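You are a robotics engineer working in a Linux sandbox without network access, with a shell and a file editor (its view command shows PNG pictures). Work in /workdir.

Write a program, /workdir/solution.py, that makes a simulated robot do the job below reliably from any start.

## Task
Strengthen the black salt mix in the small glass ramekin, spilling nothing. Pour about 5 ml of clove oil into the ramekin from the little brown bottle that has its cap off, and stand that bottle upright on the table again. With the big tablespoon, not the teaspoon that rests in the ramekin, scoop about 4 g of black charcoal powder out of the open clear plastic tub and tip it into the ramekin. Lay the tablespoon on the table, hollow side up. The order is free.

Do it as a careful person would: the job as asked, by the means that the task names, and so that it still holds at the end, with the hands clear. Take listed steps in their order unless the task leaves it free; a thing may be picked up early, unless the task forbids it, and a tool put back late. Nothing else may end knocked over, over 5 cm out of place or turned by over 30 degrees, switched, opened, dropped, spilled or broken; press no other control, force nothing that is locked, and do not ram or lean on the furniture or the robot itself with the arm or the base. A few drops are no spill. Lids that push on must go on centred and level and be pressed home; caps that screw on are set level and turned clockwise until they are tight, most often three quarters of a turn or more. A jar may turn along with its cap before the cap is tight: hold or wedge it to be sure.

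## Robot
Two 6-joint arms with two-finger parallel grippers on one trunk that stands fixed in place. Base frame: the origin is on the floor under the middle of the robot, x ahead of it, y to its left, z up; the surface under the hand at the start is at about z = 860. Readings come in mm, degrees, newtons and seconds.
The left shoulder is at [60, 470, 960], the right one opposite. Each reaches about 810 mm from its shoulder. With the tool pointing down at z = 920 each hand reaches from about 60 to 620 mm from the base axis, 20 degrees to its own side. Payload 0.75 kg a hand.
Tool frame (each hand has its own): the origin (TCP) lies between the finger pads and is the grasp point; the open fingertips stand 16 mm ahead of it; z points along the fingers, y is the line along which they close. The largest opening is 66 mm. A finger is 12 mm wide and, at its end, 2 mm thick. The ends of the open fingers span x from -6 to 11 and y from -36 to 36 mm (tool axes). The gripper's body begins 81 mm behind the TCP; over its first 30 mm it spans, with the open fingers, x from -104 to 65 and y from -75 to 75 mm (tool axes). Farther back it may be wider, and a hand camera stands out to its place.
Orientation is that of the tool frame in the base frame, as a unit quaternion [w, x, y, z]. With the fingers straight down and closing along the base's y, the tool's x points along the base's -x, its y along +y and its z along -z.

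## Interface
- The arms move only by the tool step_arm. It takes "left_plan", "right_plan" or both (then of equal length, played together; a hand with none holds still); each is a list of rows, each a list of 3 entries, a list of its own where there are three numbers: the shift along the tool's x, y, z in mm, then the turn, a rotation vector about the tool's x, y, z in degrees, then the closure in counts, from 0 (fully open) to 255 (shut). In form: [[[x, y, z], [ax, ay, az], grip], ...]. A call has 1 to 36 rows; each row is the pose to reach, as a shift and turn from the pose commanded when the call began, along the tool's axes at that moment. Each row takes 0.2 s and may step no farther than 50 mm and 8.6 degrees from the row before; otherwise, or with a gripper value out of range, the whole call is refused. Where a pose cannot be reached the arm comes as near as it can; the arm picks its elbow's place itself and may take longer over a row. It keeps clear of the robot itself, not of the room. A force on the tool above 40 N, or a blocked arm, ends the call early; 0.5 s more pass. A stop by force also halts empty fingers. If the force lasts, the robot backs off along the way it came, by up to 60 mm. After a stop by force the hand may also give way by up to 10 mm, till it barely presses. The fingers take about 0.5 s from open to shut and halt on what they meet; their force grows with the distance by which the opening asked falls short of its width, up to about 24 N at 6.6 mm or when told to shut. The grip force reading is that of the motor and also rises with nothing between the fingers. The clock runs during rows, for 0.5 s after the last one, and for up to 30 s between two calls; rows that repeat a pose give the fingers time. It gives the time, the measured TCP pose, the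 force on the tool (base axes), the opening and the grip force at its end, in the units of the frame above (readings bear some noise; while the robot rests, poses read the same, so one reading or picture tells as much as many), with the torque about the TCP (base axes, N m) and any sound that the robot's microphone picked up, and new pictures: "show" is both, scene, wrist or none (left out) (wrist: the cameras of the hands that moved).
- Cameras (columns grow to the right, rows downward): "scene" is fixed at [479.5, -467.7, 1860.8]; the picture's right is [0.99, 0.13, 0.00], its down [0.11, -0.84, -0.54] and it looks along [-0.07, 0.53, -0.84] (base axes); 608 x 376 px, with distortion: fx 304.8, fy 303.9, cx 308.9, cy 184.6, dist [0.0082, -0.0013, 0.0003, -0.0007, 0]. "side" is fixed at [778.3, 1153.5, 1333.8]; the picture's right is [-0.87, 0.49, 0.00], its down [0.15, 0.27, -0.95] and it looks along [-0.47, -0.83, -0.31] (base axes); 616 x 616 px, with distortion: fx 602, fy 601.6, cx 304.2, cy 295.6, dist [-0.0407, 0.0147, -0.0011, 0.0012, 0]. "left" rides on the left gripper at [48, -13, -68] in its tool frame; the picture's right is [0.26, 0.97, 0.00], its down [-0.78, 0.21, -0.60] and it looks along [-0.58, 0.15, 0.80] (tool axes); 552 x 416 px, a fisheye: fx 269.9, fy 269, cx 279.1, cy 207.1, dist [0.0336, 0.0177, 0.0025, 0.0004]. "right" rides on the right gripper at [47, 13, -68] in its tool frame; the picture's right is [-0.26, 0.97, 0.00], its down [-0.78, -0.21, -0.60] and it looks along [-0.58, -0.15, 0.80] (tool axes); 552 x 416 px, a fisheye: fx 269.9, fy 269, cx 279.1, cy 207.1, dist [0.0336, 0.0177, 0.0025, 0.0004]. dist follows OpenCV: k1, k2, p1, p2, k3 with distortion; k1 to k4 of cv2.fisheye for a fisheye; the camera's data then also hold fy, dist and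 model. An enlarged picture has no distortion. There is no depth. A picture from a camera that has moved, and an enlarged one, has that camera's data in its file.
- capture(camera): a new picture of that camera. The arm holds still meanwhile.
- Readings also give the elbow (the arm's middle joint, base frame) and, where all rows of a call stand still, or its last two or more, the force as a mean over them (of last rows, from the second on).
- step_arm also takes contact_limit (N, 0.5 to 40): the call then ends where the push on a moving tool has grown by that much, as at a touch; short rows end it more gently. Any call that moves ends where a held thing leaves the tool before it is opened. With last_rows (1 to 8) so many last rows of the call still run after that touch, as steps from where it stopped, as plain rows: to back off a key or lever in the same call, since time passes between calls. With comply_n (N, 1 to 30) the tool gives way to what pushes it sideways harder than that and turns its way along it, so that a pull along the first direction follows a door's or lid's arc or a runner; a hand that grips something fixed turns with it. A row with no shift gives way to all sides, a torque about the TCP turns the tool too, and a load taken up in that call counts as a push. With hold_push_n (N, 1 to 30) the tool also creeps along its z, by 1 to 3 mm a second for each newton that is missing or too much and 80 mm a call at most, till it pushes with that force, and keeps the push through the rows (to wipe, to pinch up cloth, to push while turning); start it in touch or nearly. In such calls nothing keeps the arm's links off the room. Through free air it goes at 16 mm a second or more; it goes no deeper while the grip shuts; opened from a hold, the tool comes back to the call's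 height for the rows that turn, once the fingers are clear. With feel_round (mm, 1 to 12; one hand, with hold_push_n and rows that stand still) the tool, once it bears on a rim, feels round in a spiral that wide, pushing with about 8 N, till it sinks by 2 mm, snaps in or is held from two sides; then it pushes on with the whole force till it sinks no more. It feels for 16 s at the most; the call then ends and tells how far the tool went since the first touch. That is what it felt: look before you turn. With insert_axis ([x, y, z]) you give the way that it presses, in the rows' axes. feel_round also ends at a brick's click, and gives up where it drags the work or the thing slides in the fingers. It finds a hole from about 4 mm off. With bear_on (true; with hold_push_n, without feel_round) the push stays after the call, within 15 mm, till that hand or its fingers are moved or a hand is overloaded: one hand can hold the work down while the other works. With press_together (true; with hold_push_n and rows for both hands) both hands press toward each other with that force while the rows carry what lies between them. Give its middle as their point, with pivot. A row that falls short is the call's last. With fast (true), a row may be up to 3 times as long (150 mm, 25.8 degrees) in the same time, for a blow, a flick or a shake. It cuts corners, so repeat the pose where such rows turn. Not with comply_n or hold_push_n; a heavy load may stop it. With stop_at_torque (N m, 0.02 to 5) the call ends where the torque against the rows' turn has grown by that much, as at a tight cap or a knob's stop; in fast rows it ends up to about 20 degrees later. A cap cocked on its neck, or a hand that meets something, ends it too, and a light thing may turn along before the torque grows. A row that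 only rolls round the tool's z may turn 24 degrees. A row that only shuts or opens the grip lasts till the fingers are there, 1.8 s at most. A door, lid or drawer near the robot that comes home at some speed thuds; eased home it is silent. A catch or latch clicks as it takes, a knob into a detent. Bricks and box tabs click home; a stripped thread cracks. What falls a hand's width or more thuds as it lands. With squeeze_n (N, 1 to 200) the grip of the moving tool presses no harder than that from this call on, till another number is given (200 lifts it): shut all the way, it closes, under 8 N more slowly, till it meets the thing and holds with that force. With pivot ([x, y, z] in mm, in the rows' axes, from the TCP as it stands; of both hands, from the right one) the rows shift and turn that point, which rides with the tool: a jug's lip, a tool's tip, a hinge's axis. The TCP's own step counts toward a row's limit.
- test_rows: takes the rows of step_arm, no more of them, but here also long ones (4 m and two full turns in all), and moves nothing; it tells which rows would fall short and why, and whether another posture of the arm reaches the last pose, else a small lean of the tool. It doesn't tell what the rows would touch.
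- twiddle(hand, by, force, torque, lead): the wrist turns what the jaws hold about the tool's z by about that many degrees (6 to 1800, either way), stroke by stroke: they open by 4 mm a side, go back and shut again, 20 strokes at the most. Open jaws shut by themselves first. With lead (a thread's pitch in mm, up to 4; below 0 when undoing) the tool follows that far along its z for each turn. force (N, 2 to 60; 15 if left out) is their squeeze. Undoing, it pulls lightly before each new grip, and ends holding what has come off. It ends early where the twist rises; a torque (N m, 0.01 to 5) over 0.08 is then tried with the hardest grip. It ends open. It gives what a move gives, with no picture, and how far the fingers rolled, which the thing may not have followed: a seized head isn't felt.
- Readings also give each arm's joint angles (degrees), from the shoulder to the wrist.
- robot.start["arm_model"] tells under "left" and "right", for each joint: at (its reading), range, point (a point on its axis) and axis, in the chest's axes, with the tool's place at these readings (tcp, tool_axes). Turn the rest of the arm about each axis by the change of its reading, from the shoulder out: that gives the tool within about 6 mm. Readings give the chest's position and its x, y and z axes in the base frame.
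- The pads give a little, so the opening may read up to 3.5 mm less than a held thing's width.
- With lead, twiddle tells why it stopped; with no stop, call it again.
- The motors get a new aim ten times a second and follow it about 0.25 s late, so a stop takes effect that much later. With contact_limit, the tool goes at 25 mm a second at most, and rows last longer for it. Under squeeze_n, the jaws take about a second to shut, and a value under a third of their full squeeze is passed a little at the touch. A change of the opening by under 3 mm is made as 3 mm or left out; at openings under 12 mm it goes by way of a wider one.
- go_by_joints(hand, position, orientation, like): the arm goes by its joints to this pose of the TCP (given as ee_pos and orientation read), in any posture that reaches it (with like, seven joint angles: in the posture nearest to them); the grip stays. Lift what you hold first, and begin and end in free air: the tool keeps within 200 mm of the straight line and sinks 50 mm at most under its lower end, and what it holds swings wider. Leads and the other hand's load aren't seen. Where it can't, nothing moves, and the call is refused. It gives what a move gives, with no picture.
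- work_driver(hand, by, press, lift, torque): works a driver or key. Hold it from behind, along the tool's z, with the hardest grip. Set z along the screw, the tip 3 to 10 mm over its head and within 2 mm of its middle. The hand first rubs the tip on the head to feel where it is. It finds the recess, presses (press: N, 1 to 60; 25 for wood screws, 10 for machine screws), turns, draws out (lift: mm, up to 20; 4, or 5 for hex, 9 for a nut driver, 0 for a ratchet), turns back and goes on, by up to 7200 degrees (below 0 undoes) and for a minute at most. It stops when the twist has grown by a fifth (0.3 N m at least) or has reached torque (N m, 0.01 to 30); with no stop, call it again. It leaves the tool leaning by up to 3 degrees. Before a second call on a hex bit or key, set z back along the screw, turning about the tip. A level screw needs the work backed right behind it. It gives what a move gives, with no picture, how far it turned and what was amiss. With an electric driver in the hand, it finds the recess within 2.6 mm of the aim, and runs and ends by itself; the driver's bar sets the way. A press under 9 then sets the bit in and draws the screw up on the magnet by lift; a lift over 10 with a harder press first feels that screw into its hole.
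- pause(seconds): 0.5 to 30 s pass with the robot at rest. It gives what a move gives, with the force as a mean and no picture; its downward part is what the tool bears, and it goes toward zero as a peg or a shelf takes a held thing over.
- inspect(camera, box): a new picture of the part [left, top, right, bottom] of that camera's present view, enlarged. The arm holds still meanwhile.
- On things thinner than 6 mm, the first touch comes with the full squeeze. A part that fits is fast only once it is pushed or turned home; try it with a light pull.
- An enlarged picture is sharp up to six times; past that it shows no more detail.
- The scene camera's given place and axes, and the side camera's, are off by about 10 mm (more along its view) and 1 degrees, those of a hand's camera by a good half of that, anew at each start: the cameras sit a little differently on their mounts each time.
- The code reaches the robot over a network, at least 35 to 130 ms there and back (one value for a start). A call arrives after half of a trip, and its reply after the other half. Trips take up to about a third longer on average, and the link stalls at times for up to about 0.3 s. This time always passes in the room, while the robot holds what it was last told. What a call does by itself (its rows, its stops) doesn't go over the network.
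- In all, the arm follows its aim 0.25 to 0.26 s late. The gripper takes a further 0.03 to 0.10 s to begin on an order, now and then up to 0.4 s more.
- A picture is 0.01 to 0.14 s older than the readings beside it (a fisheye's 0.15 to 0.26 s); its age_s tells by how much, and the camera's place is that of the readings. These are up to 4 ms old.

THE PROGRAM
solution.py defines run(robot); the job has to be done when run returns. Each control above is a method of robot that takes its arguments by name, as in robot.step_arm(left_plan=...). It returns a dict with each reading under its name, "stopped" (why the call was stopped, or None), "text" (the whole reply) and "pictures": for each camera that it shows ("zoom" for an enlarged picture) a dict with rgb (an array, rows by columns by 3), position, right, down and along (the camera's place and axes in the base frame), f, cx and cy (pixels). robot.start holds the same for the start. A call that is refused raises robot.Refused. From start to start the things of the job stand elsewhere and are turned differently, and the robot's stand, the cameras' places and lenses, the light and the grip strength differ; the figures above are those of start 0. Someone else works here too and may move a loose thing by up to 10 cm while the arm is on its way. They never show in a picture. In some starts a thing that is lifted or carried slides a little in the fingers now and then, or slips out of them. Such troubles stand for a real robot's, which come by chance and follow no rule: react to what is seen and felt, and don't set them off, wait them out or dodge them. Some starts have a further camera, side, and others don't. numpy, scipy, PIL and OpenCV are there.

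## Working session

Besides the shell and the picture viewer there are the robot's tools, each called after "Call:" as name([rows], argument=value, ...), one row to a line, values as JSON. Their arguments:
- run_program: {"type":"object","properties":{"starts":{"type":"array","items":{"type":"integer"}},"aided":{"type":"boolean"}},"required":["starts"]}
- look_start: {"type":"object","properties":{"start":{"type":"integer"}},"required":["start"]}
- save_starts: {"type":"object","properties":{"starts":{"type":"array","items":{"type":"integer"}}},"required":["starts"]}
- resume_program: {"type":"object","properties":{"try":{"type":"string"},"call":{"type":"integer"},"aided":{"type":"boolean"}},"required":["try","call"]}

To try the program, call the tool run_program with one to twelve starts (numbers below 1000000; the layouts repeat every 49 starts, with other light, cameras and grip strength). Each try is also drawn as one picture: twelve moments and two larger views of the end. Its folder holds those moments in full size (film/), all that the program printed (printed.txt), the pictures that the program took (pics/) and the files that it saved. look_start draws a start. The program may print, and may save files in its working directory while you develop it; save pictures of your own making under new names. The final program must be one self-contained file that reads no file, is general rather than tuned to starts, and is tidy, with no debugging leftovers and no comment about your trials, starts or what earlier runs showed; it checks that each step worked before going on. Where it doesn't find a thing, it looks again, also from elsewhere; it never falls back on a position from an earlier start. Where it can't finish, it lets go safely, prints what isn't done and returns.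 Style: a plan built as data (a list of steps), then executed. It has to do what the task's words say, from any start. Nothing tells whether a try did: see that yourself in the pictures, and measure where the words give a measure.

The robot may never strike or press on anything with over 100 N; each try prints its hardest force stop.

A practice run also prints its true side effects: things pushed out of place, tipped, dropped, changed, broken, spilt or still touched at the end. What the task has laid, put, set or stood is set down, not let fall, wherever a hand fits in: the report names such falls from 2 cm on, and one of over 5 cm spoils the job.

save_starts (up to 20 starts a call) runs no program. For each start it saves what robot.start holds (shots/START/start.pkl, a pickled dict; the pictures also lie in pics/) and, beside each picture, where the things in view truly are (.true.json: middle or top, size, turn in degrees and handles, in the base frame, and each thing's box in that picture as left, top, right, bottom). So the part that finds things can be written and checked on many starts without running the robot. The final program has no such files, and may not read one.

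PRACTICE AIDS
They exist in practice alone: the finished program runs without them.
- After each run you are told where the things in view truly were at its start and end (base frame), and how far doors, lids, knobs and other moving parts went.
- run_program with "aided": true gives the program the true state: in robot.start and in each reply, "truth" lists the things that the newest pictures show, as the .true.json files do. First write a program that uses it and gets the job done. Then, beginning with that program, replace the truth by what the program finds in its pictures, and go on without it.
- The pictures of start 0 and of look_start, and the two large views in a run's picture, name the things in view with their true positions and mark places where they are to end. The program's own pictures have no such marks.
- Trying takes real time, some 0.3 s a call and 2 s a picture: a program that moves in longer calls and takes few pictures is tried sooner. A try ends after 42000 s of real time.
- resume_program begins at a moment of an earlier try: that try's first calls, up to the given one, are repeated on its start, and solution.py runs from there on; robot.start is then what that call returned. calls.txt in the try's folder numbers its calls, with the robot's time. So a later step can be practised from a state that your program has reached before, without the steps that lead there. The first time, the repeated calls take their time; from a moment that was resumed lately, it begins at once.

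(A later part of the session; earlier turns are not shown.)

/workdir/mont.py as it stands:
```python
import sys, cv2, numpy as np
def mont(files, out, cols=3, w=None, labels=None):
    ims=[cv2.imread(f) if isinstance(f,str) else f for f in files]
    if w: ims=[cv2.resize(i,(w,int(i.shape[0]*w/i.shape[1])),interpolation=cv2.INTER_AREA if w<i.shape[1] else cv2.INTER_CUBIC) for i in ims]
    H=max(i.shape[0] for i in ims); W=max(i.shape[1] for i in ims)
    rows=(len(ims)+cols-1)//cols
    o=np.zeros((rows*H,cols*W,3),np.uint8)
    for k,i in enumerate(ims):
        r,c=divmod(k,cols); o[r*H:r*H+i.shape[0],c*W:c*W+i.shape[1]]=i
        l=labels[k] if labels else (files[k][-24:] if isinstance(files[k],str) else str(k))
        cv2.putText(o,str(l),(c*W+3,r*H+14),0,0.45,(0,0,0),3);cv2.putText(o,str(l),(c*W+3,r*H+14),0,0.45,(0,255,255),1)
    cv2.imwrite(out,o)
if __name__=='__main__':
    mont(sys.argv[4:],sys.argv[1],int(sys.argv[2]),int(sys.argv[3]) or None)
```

```bash
cd /workdir
python mont.py /tmp/m.jpg 4 320 runs/029_*/end.jpg; for d in runs/029_*; do echo $d $(grep -A3 "STEP pour" $d/out.txt | grep manoeuvre | cut -d' ' -f3-6) $(grep -A3 "STEP tip" $d/out.txt | grep manoeuvre| cut -d' ' -f3-9) $(grep "weigh\|STEP scoop\|STEP put\|STEP tip" $d/out.txt | head -44 | sed 's/STEP \([a-z]\).*/\1/; s/ *weigh [0-9]* //; s/ [slr]*$//' | tr '\n' ' '); done
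```

```text
runs/029_start49 (30, 1, 0, 9) (90, 25, 125, 8, (7, 21, 0)) s 3.51 t 0.0
runs/029_start51 (130, 25, 125, 8, (13, -17, 0)) s 3.64 t 0.02
runs/029_start54 (270, 1, 0, 9) (90, 25, 125, 8, (7, -21, 0)) s 5.66 p 0.0 s 3.32 s 3.55 t 0.0
runs/029_start55 (210, -1, 28, 9) (100, 25, 125, 8, (7, -21, 0)) s 5.67 p 0.0 s 2.58 s 1.94 s 4.41 t 0.0
runs/029_start60 (270, 1, 0, 9) (30, 25, 125, 8, (13, 17, 0)) s 1.9 s 3.69 t 0.0
runs/029_start62 (10, 1, -28, 9) (20, 25, -125, 8, (13, 17, 0)) s 4.34 t
runs/029_start65 (230, 1, 55, 30) (30, 45, 115, 8, (13, 17, 0)) s 3.33 s 5.45 p 0.0 s 2.42 s 3.29 s 4.07 t 0.0
runs/029_start70 (270, 1, 0, 9) (30, 25, -125, 8, (13, 17, 0)) s 2.25 s 4.48 t 0.05
runs/029_start74 (240, -1, 0, 9) (-50, 25, -125, 8, (13, -17, 0)) s 2.45 s 4.65 p 0.0 s 6.0 p 0.01 s 5.27 p 0.01 s 5.43 p 0.01 s 2.71 s 3.2 s 6.46 p 0.0 s 3.64 t 0.0
runs/029_start76 (250, 1, 55, 18) (80, 45, 115, 8, (7, -21, 0)) s 1.83 s 4.35 t 0.0
runs/029_start77 (280, 1, 28, 9) (50, 25, 125, 8, (7, 21, 0)) (40, 25, -125, 8, (7, 21, 0)) s 4.01 t t 0.05
runs/029_start83 (240, 1, 55, 18) (70, 25, 125, 8, (7, -21, 0)) s 2.25 s 3.52 t 0.0
```

View /tmp/m.jpg

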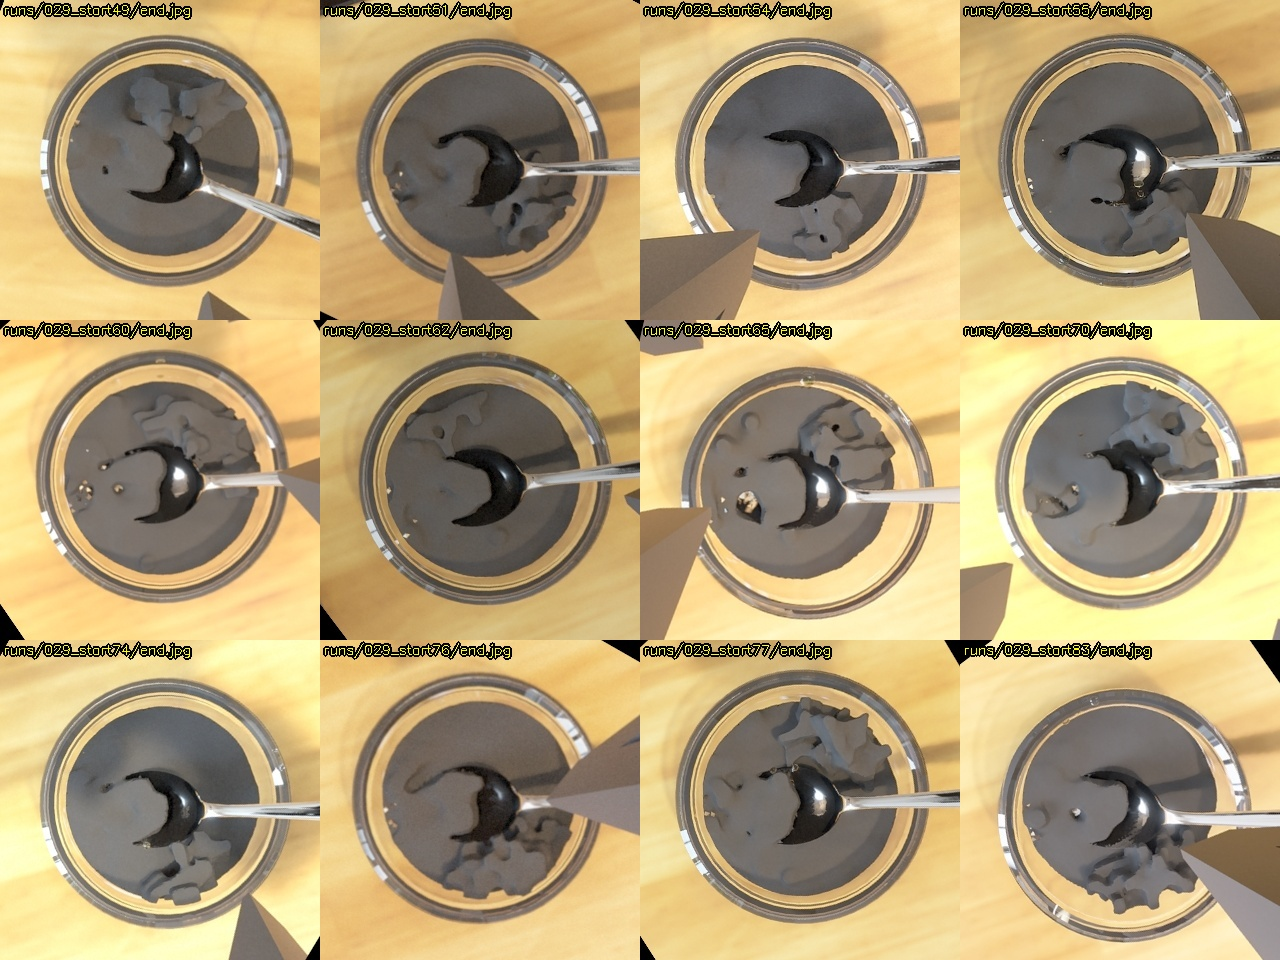

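```bash
cd /workdir; ls; wc -l src/*.py
```

```text
__pycache__
build.sh
cal
caltest.py
dettest.py
dev.py
e1.py
e2.py
e3.py
e4.py
e5.py
e6.py
ed.py
fake.py
fit.py
fit2.py
fits
fr.py
ft.py
ft2.py
harness.py
lib.py
mont.py
pics
replay.py
runs
s1.txt
s2.txt
sfm.py
sfm2.py
shots
show.py
showlog.py
sim.py
simstubs.py
solution.py
src
src_023
src_026
src_028
start0
t.py
t2.py
t3.py
t_bs.py
t_cmd.py
t_fr.py
t_gap.py
v
wrap.py
wrap2.py
wt2.py
wt3.py
wt4.py
  225 src/a_geom.py
  256 src/b_arm.py
  174 src/c_calib.py
   49 src/d_shapes.py
  270 src/e_vision.py
  195 src/f_plan.py
  180 src/g_moves.py
  168 src/h_eyes.py
  466 src/i_job.py
   70 src/z_run.py
 2053 total
```

```bash
cd /workdir; ls runs | tail -30; ls runs/029_start70 | head -80; cat runs/029_start70/out.txt
```

```text
027_start21
027_start26
027_start28
027_start5
027_start7
027_start8
028_start14
028_start20
028_start24
028_start27
028_start28
028_start29
028_start31
028_start33
028_start35
028_start5
028_start7
028_start8
029_start49
029_start51
029_start54
029_start55
029_start60
029_start62
029_start65
029_start70
029_start74
029_start76
029_start77
029_start83
calls.txt
end.jpg
f001_tub.jpg
f002_ramekin.jpg
f003_bottle.jpg
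f004_spoon.jpg
f005_tub.jpg
f006_ramekin.jpg
f007_bottle.jpg
f008_spoon.jpg
f009_bottle.jpg
f010_bottle.jpg
f011_bottle.jpg
f012_bottle.jpg
f013_bottle.jpg
f014_tub.jpg
f015_ramekin.jpg
f016_spoon.jpg
f017_bottle.jpg
f018_bottle.jpg
f019_bottle.jpg
f020_bottle.jpg
f021_tub.jpg
f022_ramekin.jpg
f023_spoon.jpg
f024_bottle.jpg
f025_bottle.jpg
f026_bottle.jpg
f027_bottle.jpg
f028_bottle.jpg
f029_bottle.jpg
f030_bottle.jpg
f031_bottle.jpg
f032_bottle.jpg
f033_tub.jpg
f034_ramekin.jpg
f035_bottle.jpg
f036_spoon.jpg
f037_bottle.jpg
f038_bottle.jpg
f039_bottle.jpg
f040_bottle.jpg
f041_bottle.jpg
f042_tub.jpg
f043_ramekin.jpg
f044_spoon.jpg
f045_bottle.jpg
f046_bottle.jpg
f047_bottle.jpg
f048_bottle.jpg
f049_bottle.jpg
f050_bottle.jpg
f051_bottle.jpg
f052_bottle.jpg
f053_ramekin.jpg
f054_bottle.jpg
f055_bottle.jpg
f056_bottle.jpg
f057_bottle.jpg
f058_bottle.jpg
f059_bottle.jpg
f060_bottle.jpg
f061_bottle.jpg
f062_tub.jpg
f063_ramekin.jpg
f064_spoon.jpg
f065_bottle.jpg
f066_bottle.jpg
f067_bottle.jpg
f068_bottle.jpg
f069_bottle.jpg
f070_bottle.jpg
f071_bottle.jpg
f072_bottle.jpg
f073_bottle.jpg
f074_tub.jpg
f075_ramekin.jpg
f076_bottle.jpg
f077_spoon.jpg
f078_spoon.jpg
STEP look the table over call 0 t 0.0
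> survey [] call 0
= fit (np.float64(0.27145975581929116), [v, v, v, v, v, v, v, v, v, v, v, v, v, v, v, v, v, v]) call 59
STEP find the things call 59 t 86.1
> search [['tub', 'ramekin', 'bottle', 'spoon']] call 59
   cand tub [(328, 57, 0.65)]
   fit 1 call 65 tub s 0.74 at [329.2  57.4 860. ] d [1.2 0.4 0. ] [0. 0. 0.]
   cand ramekin [(445, 213, 0.46), (784, -435, 0.35), (745, -135, 0.31), (331, 45, 0.3), (757, 588, 0.2), (235, -558, 0.15)]
   fit 2 call 66 ramekin s 0.62 at [447.9 210.8 860. ] d [ 2.9 -2.2  0. ] [0. 0. 0.]
   cand bottle [(592, 438, 0.45), (742, -312, 0.23), (709, -348, 0.22), (748, -159, 0.18), (850, 561, 0.15), (757, 615, 0.14)]
   fit 3 call 69 bottle sl 0.64 at [593.3 442.4 860. ] d [1.3 4.4 0. ] [0. 0. 0.]
   cand spoon [(406, -81, 0.64), (547, 672, 0.35), (379, 666, 0.3), (607, 672, 0.26), (769, 678, 0.26), (475, 669, 0.24)]
   fit 4 call 71 spoon sr 0.56 at [404.2 -80.5 860. ] d [-1.5  1.1  0. ] [0.  0.  0.4]
STEP take the open bottle call 71 t 86.1
   open left 56 {} 56.0 0.2 [ 266.6  470.1 1139.4]
= manoeuvre (312, 40) call 72
   fit 5 call 75 tub s 0.75 at [329.   57.3 860. ] d [-0.2 -0.1  0. ] [0. 0. 0.]
   fit 6 call 76 ramekin s 0.62 at [447.9 210.8 860. ] d [0. 0. 0.] [0. 0. 0.]
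   fit 7 call 78 bottle sl 0.64 at [593.2 442.6 860. ] d [-0.   0.3  0. ] [0. 0. 0.]
   fit 8 call 79 spoon s 0.62 at [404.3 -80.7 860. ] d [ 0.  -0.2  0. ] [0.  0.  0.2]
= missing [] call 79
   ease left [-2.1 -0.4 -3.6] F [ 2.9  0.8 -2.7]
   fit 9 call 83 bottle sl 0.61 at [593.1 442.6 860. ] d [-0.1 -0.1  0. ] [0. 0. 0.]
   ease left [ 0.5 -0.2 -0.1] F [-3.1 -1.9 -1.9]
   open left 0 {'squeeze_n': 200} 23.4 33.1 [594.  443.  879.8]
   open left 0 {} 23.4 33.4 [594.  443.  879.8]
   fit 10 call 91 bottle sl 0.25 at [593.7 442.6 961.7] d [0. 0. 0.] [0. 0. 0.]
   fit 11 call 91 bottle sl 0.38 at [596.5 441.5 957.6] d [ 2.7  1.3 -4.1] [-0. -0.  0.]
   fit 12 call 91 bottle sl 0.56 at [593.6 443.5 949.2] d [-0.7  0.5 -3.4] [-0. -0.  0.]
   fit 13 call 91 bottle sl 0.56 at [593.6 443.5 949.2] d [-0.7  0.4  5.5] [-0. -0.  0.]
Could not take the open bottle: the bottle has slid down in the fingers
STEP get clear call 91 t 120.7
   open right 66.1 {'squeeze_n': 200} 66.1 0.1 [ 270.5 -465.7 1138.3]
   open left 0 {'squeeze_n': 200} 23.2 33.3 [593.8 442.5 981.8]
   fit 14 call 96 tub s 0.75 at [329.   57.3 860. ] d [-0. -0.  0.] [0. 0. 0.]
   fit 15 call 97 ramekin s 0.61 at [448.  210.8 860. ] d [ 0.1 -0.   0. ] [0. 0. 0.]
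   fit 16 call 98 spoon s 0.62 at [404.3 -80.7 860. ] d [0. 0. 0.] [0. 0. 0.]
= missing [] call 98
STEP stand the bottle on the table call 98 t 125.2
   fit 17 call 100 bottle sl 0.52 at [594.  443.6 963.2] d [0. 0. 0.] [0. 0. 0.]
   fit 18 call 100 bottle sl 0.52 at [594.  443.4 963.2] d [ 0.1 -0.2  0. ] [-0.  0.  0.]
   fit 19 call 100 bottle sl 0.47 at [590.3 446.2 958.1] d [-4.5 -1.1  3.9] [-0.  0.  0.]
   fit 20 call 100 bottle sl 0.25 at [594.9 442.4 944.3] d [ 1.5 -0.4 -0.9] [-0.  0.  0.]
= manoeuvre array([[  0.67,   0.74,   0.  , 593.11],       [ -0.74,   0.67,   0.  , 442.58],       [  0.  ,   0.  ,   1.  , 860.  ],       [  0.  ,   0.  ,   0.  ,   1.  ]]) call 100
   fit 21 call 103 tub s 0.75 at [329.   57.3 860. ] d [-0. -0.  0.] [0. 0. 0.]
   fit 22 call 104 ramekin s 0.61 at [448.  210.8 860. ] d [ 0. -0.  0.] [0. 0. 0.]
   fit 23 call 105 spoon s 0.62 at [404.3 -80.7 860. ] d [0. 0. 0.] [0. 0. 0.]
= missing [] call 105
   fit 24 call 107 bottle sl 0.52 at [591.1 441.6 958. ] d [0. 0. 0.] [0. 0. 0.]
   fit 25 call 107 bottle sl 0.52 at [591.  441.4 957.7] d [ 0.1 -0.2 -0.2] [-0.  0. -0.]
   fit 26 call 107 bottle sl 0.52 at [591.  441.4 957.7] d [ 0.2 -0.2  8.7] [-0.  0. -0.]
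   fit 27 call 107 bottle sl 0.27 at [586.1 444.9 939.6] d [-5.6 -1.3 -0.4] [-0.  0. -0.]
   ease left [-1.   2.1 -0.9] F [-4.2 -1.4 -2.8]
   fit 28 call 111 bottle sl 0.48 at [591.8 444.6 879.1] d [0. 0. 0.] [0. 0. 0.]
   fit 29 call 111 bottle sl 0.48 at [591.8 444.4 877.1] d [ 0.1 -0.1 -2. ] [ 0. -0. -0.]
   fit 30 call 111 bottle sl 0.48 at [591.8 444.4 877.1] d [ 0.1 -0.1  7. ] [ 0. -0. -0.]
   fit 31 call 111 bottle sl 0.30 at [588.2 444.9 858.9] d [-2.6 -2.2 -2.2] [ 0. -0. -0.]
   ease left [0.4 0.5 4.3] F [ 1.  -1.1 -1.9]
   open left 46 {'squeeze_n': 200} 46.3 0.1 [593.6 441.8 895.1]
   fit 32 call 119 bottle sl 0.64 at [594.9 442.1 860. ] d [ 1.1 -0.8  0. ] [0. 0. 0.]
STEP take the open bottle call 119 t 141.1
   open left 56 {} 56.2 0.1 [558.3 478.3 971. ]
= manoeuvre (312, 40) call 120
   fit 33 call 123 tub s 0.75 at [328.9  57.3 860. ] d [-0.  0.  0.] [0. 0. 0.]
   fit 34 call 124 ramekin s 0.61 at [448.  210.8 860. ] d [0. 0. 0.] [0. 0. 0.]
   fit 35 call 126 bottle sl 0.63 at [594.9 442.1 860. ] d [-0.  0.  0.] [0. 0. 0.]
   fit 36 call 127 spoon s 0.62 at [404.3 -80.7 860. ] d [ 0. -0. -0.] [ 0.  0. -0.]
= missing [] call 127
   ease left [ 0.   0.  -1.2] F [-3.1 -1.7 -2.6]
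   fit 37 call 131 bottle sl 0.61 at [595.  441.9 860. ] d [ 0.2 -0.2  0. ] [0. 0. 0.]
   ease left [ 0.3 -0.1 -0.5] F [-4.9 -3.  -2. ]
   open left 0 {'squeeze_n': 200} 23.2 33.1 [595.3 441.1 880. ]
   open left 0 {} 23.2 33.0 [595.2 441.2 880. ]
   fit 38 call 139 bottle sl 0.54 at [594.3 442.3 960.6] d [0. 0. 0.] [0. 0. 0.]
   fit 39 call 139 bottle sl 0.53 at [594.1 442.3 961.3] d [-0.2 -0.1  0.7] [-0.  0.  0.]
   fit 40 call 139 bottle sl 0.47 at [590.  445.4 955.7] d [-5.2 -1.1  4. ] [-0.  0.  0.]
   fit 41 call 139 bottle sl 0.26 at [596.4 444.4 943.3] d [-0.1  3.   0.7] [-0.  0.  0.]
STEP pour the clove oil call 139 t 158.0
= manoeuvre (270, 1, 0, 9) call 139
   fit 42 call 144 tub s 0.75 at [328.9  57.3 860. ] d [-0. -0.  0.] [0. 0. 0.]
   fit 43 call 147 ramekin srl 0.52 at [448.4 211.3 860. ] d [0.4 0.5 0. ] [0. 0. 0.]
   fit 44 call 148 spoon s 0.62 at [404.3 -80.7 860. ] d [-0.  0.  0.] [0. 0. 0.]
= missing [] call 148
   fit 45 call 151 bottle srl 0.46 at [425.9 230.4 962.2] d [0. 0. 0.] [0. 0. 0.]
   fit 46 call 151 bottle srl 0.47 at [426.  231.2 961.2] d [-0.8  0.1 -1. ] [ 0. -0.  0.]
   fit 47 call 151 bottle srl 0.47 at [426.  231.2 961.2] d [-0.8  0.1  7.9] [ 0. -0.  0.]
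   fit 48 call 151 bottle srl 0.25 at [425.4 230.6 943.8] d [-0.3 -0.5 -0.5] [ 0. -0.  0.]
   fit 49 call 155 bottle rl 0.46 at [425.5 278.3 916.1] d [0. 0. 0.] [0. 0. 0.]
   fit 50 call 155 bottle rl 0.47 at [424.1 279.2 913.8] d [ 1.5 -1.4 -1.9] [-0. -0.  0.]
   fit 51 call 155 bottle rl 0.47 at [424.1 279.2 913.8] d [ 1.5 -1.4  7.1] [-0. -0.  0.]
   fit 52 call 155 bottle rl 0.26 at [424.  292.  907.2] d [ 0.8 -1.4  1.7] [-0. -0.  0.]
   fit 53 call 157 ramekin sr 0.58 at [448.1 211.  860. ] d [-0.3 -0.2  0. ] [0. 0. 0.]
   fit 54 call 163 bottle l 0.44 at [425.3 281.2 923.1] d [0. 0. 0.] [0. 0. 0.]
   fit 55 call 163 bottle l 0.46 at [426.5 282.7 916.4] d [ 6.9  1.2 -1.1] [ 0. -0.  0.]
   fit 56 call 163 bottle l 0.45 at [426.7 285.7 916.6] d [6.8 1.4 4.9] [ 0. -0.  0.]
   fit 57 call 163 bottle l 0.35 at [424.6 303.8 925.4] d [-0.9 -0.6 -4.8] [ 0. -0.  0.]
STEP stand the bottle on the table call 169 t 201.1
   fit 58 call 172 bottle srl 0.43 at [425.2 232.5 962.5] d [0. 0. 0.] [0. 0. 0.]
   fit 59 call 172 bottle srl 0.44 at [425.3 231.6 960.8] d [ 0.9  0.1 -1.6] [-0.  0. -0.]
   fit 60 call 172 bottle srl 0.43 at [424.9 231.6 960.9] d [ 0.9 -0.3  7.4] [-0.  0. -0.]
   fit 61 call 172 bottle srl 0.21 at [425.5 232.6 945.2] d [0.1 0.3 0.8] [-0.  0. -0.]
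= manoeuvre array([[  0.67,   0.74,   0.  , 593.11],       [ -0.74,   0.67,   0.  , 442.58],       [  0.  ,   0.  ,   1.  , 860.  ],       [  0.  ,   0.  ,   0.  ,   1.  ]]) call 174
   fit 62 call 177 tub s 0.75 at [328.9  57.3 860. ] d [-0. -0.  0.] [0. 0. 0.]
   fit 63 call 178 ramekin s 0.62 at [448.  210.8 860. ] d [-0.1 -0.3  0. ] [0. 0. 0.]
   fit 64 call 179 spoon s 0.62 at [404.3 -80.7 860. ] d [-0. -0.  0.] [ 0.  0. -0.]
= missing [] call 179
   fit 65 call 181 bottle sl 0.46 at [592.6 443.1 960.7] d [0. 0. 0.] [0. 0. 0.]
   fit 66 call 181 bottle sl 0.47 at [594.4 441.8 959.3] d [ 2.1  0.4 -1.4] [ 0. -0. -0.]
   fit 67 call 181 bottle sl 0.38 at [590.8 444.4 954.5] d [-2.1 -0.6  2.8] [ 0. -0. -0.]
   fit 68 call 181 bottle sl 0.27 at [595.  442.9 943.7] d [1.8 1.6 1. ] [ 0. -0. -0.]
   ease left [-1.6 -0.4  0. ] F [ 7.6  1.9 -1.7]
   fit 69 call 185 bottle sl 0.44 at [591.5 442.2 880. ] d [0. 0. 0.] [0. 0. 0.]
   fit 70 call 185 bottle sl 0.48 at [593.4 440.7 878.5] d [ 2.4  0.5 -1.5] [ 0. -0. -0.]
   fit 71 call 185 bottle sl 0.39 at [588.4 444.5 872. ] d [-3.8 -0.8  1. ] [ 0. -0. -0.]
   fit 72 call 185 bottle sl 0.29 at [592.8 441.1 868.2] d [1.7 0.2 6.1] [ 0. -0. -0.]
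   ease left [-0.8  0.2  2. ] F [ 4.5  0.7 -2.4]
   open left 46 {'squeeze_n': 200} 46.3 0.0 [591.1 443.8 882.2]
   fit 73 call 193 bottle sl 0.63 at [590.8 444.7 860. ] d [-1.4  2.1  0. ] [0. 0. 0.]
STEP take the tablespoon call 193 t 225.5
   open right 32 {} 32.0 0.1 [ 271.2 -469.6 1143.2]
= manoeuvre (54, 42, 15) call 196
   fit 74 call 199 tub s 0.72 at [328.9  57.3 860. ] d [-0. -0.  0.] [0. 0. 0.]
   fit 75 call 200 ramekin s 0.62 at [448.1 210.8 860. ] d [0. 0. 0.] [0. 0. 0.]
   fit 76 call 201 bottle s 0.71 at [590.6 444.5 860. ] d [-0.2 -0.1  0. ] [0. 0. 0.]
   fit 77 call 203 spoon sr 0.59 at [406.2 -79.8 860. ] d [2.1 0.1 0. ] [ 0.   0.  -0.4]
= missing [] call 203
   ease right [ 1.7 -0.6 -1.8] F [ 2.8  3.2 -2. ]
   fit 78 call 207 spoon sr 0.59 at [405.7 -80.1 860. ] d [-0.6 -0.1  0. ] [0.  0.  0.1]
   ease right [-1.   1.6  2. ] F [-1.8 -5.7 -2.8]
   open right 0 {'squeeze_n': 200} 9.2 32.8 [373.1 -91.1 877.2]
   open right 0 {} 9.2 33.1 [373.2 -90.9 877.3]
   grip slant 54.0 u -38 in tool [9.3 0.  6.2] w 9.2
   open right 0 {'squeeze_n': 1.5} 10.1 3.2 [373.8 -90.4 878.1]
   open right 0 {'squeeze_n': 200} 9.2 33.5 [376.7 -90.6 907.8]
   grip slant 42.0 u -38 in tool [9.3 0.  6.2] w 9.2
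   fit 79 call 218 spoon s 0.66 at [404.  -79.1 980.9] d [0. 0. 0.] [0. 0. 0.]
   fit 80 call 218 spoon s 0.67 at [406.1 -78.4 981.6] d [ 1.9 -0.1  1.2] [ 0.1 -1.3 -0.5]
   grip slant 42.0 u -38 in tool [9.3 0.  6.2] w 9.2
STEP get a better hold of the tablespoon call 218 t 256.4
= manoeuvre (36, 17) call 218
   fit 81 call 225 tub srl 0.58 at [329.2  57.2 860. ] d [ 0.2 -0.1  0. ] [0. 0. 0.]
   fit 82 call 226 ramekin s 0.62 at [448.1 210.8 860. ] d [0. 0. 0.] [0. 0. 0.]
   fit 83 call 227 bottle s 0.71 at [590.6 444.5 860. ] d [-0. -0.  0.] [0. 0. 0.]
= missing [] call 227
   fit 84 call 229 spoon sl 0.49 at [ 269.7   14.3 1004.7] d [0. 0. 0.] [0. 0. 0.]
   fit 85 call 229 spoon sl 0.49 at [ 269.7   13.9 1006.6] d [-0.9 -0.3  1.6] [1.1 0.7 0. ]
   grip slant 42.0 u -38 in tool [9.3 0.  6.2] w 9.2
   ease right [ 1.7 -1.1  1.1] F [ -7.3 -18.4  -9.1]
   open right 30 {'squeeze_n': 200} 30.1 0.0 [279.7  18.9 974.7]
   fit 86 call 236 spoon srl 0.49 at [291.3  27.4 933.9] d [ 2.5  0.3 -1.1] [-0.2 -4.1  0.8]
   ease right [-1.5  0.3  2.2] F [-0.4  1.5 -2.5]
   fit 87 call 241 spoon srl 0.43 at [291.8  27.7 933.7] d [ 0.5 -0.1  0.2] [2.  0.4 0.2]
   ease right [-1.5 -0.6  0.2] F [ 1.8 -2.7 -2.5]
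   open right 0 {'squeeze_n': 200} 10.4 33.2 [254.1   0.6 976.5]
   open right 0 {} 10.4 32.9 [254.1   0.7 976.8]
   grip slant -9.8 u -56 in tool [0.5 0.  7.2] w 10.4
   fit 88 call 249 spoon srl 0.40 at [ 270.3   13.  1002. ] d [0. 0. 0.] [0. 0. 0.]
   fit 89 call 249 spoon srl 0.40 at [ 269.4   12.2 1003.4] d [-1.7 -0.1  0.7] [ 0.6 -0.5  0. ]
   fit 90 call 249 spoon srl 0.38 at [ 268.5   11.8 1003.1] d [-2.8  0.2 11.3] [  0.1 -10.9   0.8]
   fit 91 call 249 spoon srl 0.33 at [ 271.5   13.  1003. ] d [ -1.3  -0.7 -10.4] [-0.2  9.4 -0.9]
   fit 92 call 249 spoon srl 0.16 at [258.    2.3 982. ] d [ 1.  -1.2 -2.3] [ 0.2  5.6 -0.8]
   fit 93 call 249 spoon srl 0.14 at [ 272.3   15.8 1016.3] d [-3.3  1.1 -8.1] [-0.2  7.1  0.8]
   grip slant -9.8 u -56 in tool [0.5 0.  7.2] w 10.4
STEP scoop the charcoal call 249 t 285.8
= manoeuvre (36, 27) call 249
   fit 94 call 256 tub srl 0.56 at [328.7  56.8 860. ] d [-0.4 -0.4  0. ] [0. 0. 0.]
   fit 95 call 257 ramekin s 0.62 at [448.1 210.8 860. ] d [0. 0. 0.] [0. 0. 0.]
   fit 96 call 258 bottle s 0.71 at [590.6 444.5 860. ] d [-0. -0.  0.] [0. 0. 0.]
= missing [] call 258
   fit 97 call 261 spoon srl 0.42 at [ 267.9   14.7 1002.2] d [0. 0. 0.] [0. 0. 0.]
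   fit 98 call 261 spoon srl 0.42 at [ 266.8   14.1 1003.4] d [-1.7  0.1  0.6] [ 0.2 -0.3  0.1]
   grip slant -9.8 u -56 in tool [0.5 0.  7.2] w 10.4
   fit 99 call 267 spoon srl 0.41 at [ 267.1   14.6 1002.6] d [0. 0. 0.] [0. 0. 0.]
   fit 100 call 267 spoon srl 0.41 at [ 265.9   14.2 1002.7] d [-1.1  0.4 -0.4] [-0.  -1.2 -0.3]
   grip slant -9.8 u -56 in tool [0.5 0.  7.2] w 10.4
   weigh 1 2.25 sl
STEP scoop the charcoal call 269 t 304.5
= manoeuvre (36, 27) call 269
   fit 101 call 274 tub srl 0.58 at [327.5  55.3 860. ] d [-1.3 -1.5  0. ] [0. 0. 0.]
   fit 102 call 275 ramekin s 0.62 at [448.1 210.8 860. ] d [0. 0. 0.] [0. 0. 0.]
   fit 103 call 276 bottle s 0.71 at [590.6 444.5 860. ] d [-0. -0.  0.] [0. 0. 0.]
= missing [] call 276
   fit 104 call 279 spoon srl 0.43 at [ 267.7   12.7 1003. ] d [0. 0. 0.] [0. 0. 0.]
   fit 105 call 279 spoon srl 0.43 at [ 266.6   12.4 1003.1] d [-1.   0.4 -0.3] [-0.2 -0.9 -0.2]
   grip slant -9.8 u -56 in tool [0.5 0.  7.2] w 10.4
   fit 106 call 285 spoon srl 0.41 at [ 266.5   12.2 1003.6] d [0. 0. 0.] [0. 0. 0.]
   fit 107 call 285 spoon srl 0.40 at [ 265.8   11.4 1004.7] d [-1.4 -0.2  0.6] [ 0.6 -0.3  0.1]
   fit 108 call 285 spoon srl 0.21 at [260.6   9.5 994.5] d [-0.   1.3  0.7] [-0.4  1.9  0.2]
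   fit 109 call 285 spoon srl 0.36 at [ 267.3   12.2 1003.7] d [ -1.4  -0.5 -11.3] [-0.3  9.  -1.2]
   fit 110 call 285 spoon srl 0.21 at [257.8   8.4 995.8] d [-3.5  2.1 11. ] [ 0.1 -9.5  1.4]
   fit 111 call 285 spoon srl 0.17 at [ 272.9   17.1 1018.3] d [ 1.4  0.3 -7.5] [0.3 4.1 0.6]
   grip slant -9.8 u -56 in tool [0.5 0.  7.2] w 10.4
   weigh 2 4.48 sl
STEP tip the charcoal into the ramekin call 287 t 321.7
= manoeuvre (30, 25, -125, 8, (13, 17, 0)) call 289
   fit 112 call 294 tub s 0.75 at [326.   55.3 860. ] d [-1.5  0.   0. ] [0. 0. 0.]
   fit 113 call 296 ramekin sl 0.58 at [448.5 210.7 860. ] d [ 0.4 -0.   0. ] [0. 0. 0.]
   fit 114 call 297 bottle s 0.71 at [590.6 444.5 860. ] d [ 0. -0.  0.] [0. 0. 0.]
= missing [] call 297
   fit 115 call 299 spoon sr 0.46 at [370.2 175.  993.1] d [0. 0. 0.] [0. 0. 0.]
   fit 116 call 299 spoon sr 0.49 at [368.  174.3 991.6] d [-1.4  0.5 -2.4] [-0.6 -2.  -1. ]
   grip slant -7.8 u -54 in tool [4.4 1.5 7. ] w 10.4
   ease right [-0.8 -0.3 -3.9] F [ 1.7  6.4 -2. ]
   fit 117 call 304 ramekin srl 0.48 at [448.7 210.7 860. ] d [ 0.2 -0.   0. ] [0. 0. 0.]
   weigh 3 0.05 s
STEP lay the tablespoon on the table call 311 t 357.3
   fit 118 call 313 spoon sr 0.44 at [369.2 174.8 993.5] d [0. 0. 0.] [0. 0. 0.]
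   fit 119 call 313 spoon sr 0.51 at [367.1 174.5 994.9] d [-2.4  0.9  0.5] [ 1.2 -1.2  0.6]
   grip slant -6.6 u -52 in tool [4.6 1.8 6.5] w 10.3
= manoeuvre (array([[  0.94,  -0.35,   0.  , 405.66],       [  0.35,   0.94,   0.  , -80.14],       [  0.  ,   0.  ,   1.  , 860.  ],       [  0.  ,   0.  ,   0.  ,   1.  ]]), 54) call 315
   fit 120 call 318 tub s 0.75 at [326.   55.3 860. ] d [-0. -0.  0.] [0. 0. 0.]
   fit 121 call 319 ramekin s 0.62 at [448.1 210.8 860. ] d [-0.6  0.   0. ] [0. 0. 0.]
   fit 122 call 320 bottle s 0.71 at [590.6 444.5 860. ] d [-0. -0.  0.] [0. 0. 0.]
= missing [] call 320
   ease right [0.1 1.2 1.8] F [-1.2 -4.4 -0.6]
   open right 0 {'squeeze_n': 3.0} 11.2 3.6 [375.7 -92.  961.1]
   open right 28 {'squeeze_n': 200} 28.3 0.0 [356.2 -97.  877.1]
   fit 123 call 330 spoon sr 0.59 at [408.2 -76.7 860. ] d [3.6 2.4 0. ] [0.  0.  1.3]
STEP clear the hands call 330 t 385.6
Done, with about 4.5 g of charcoal.
```

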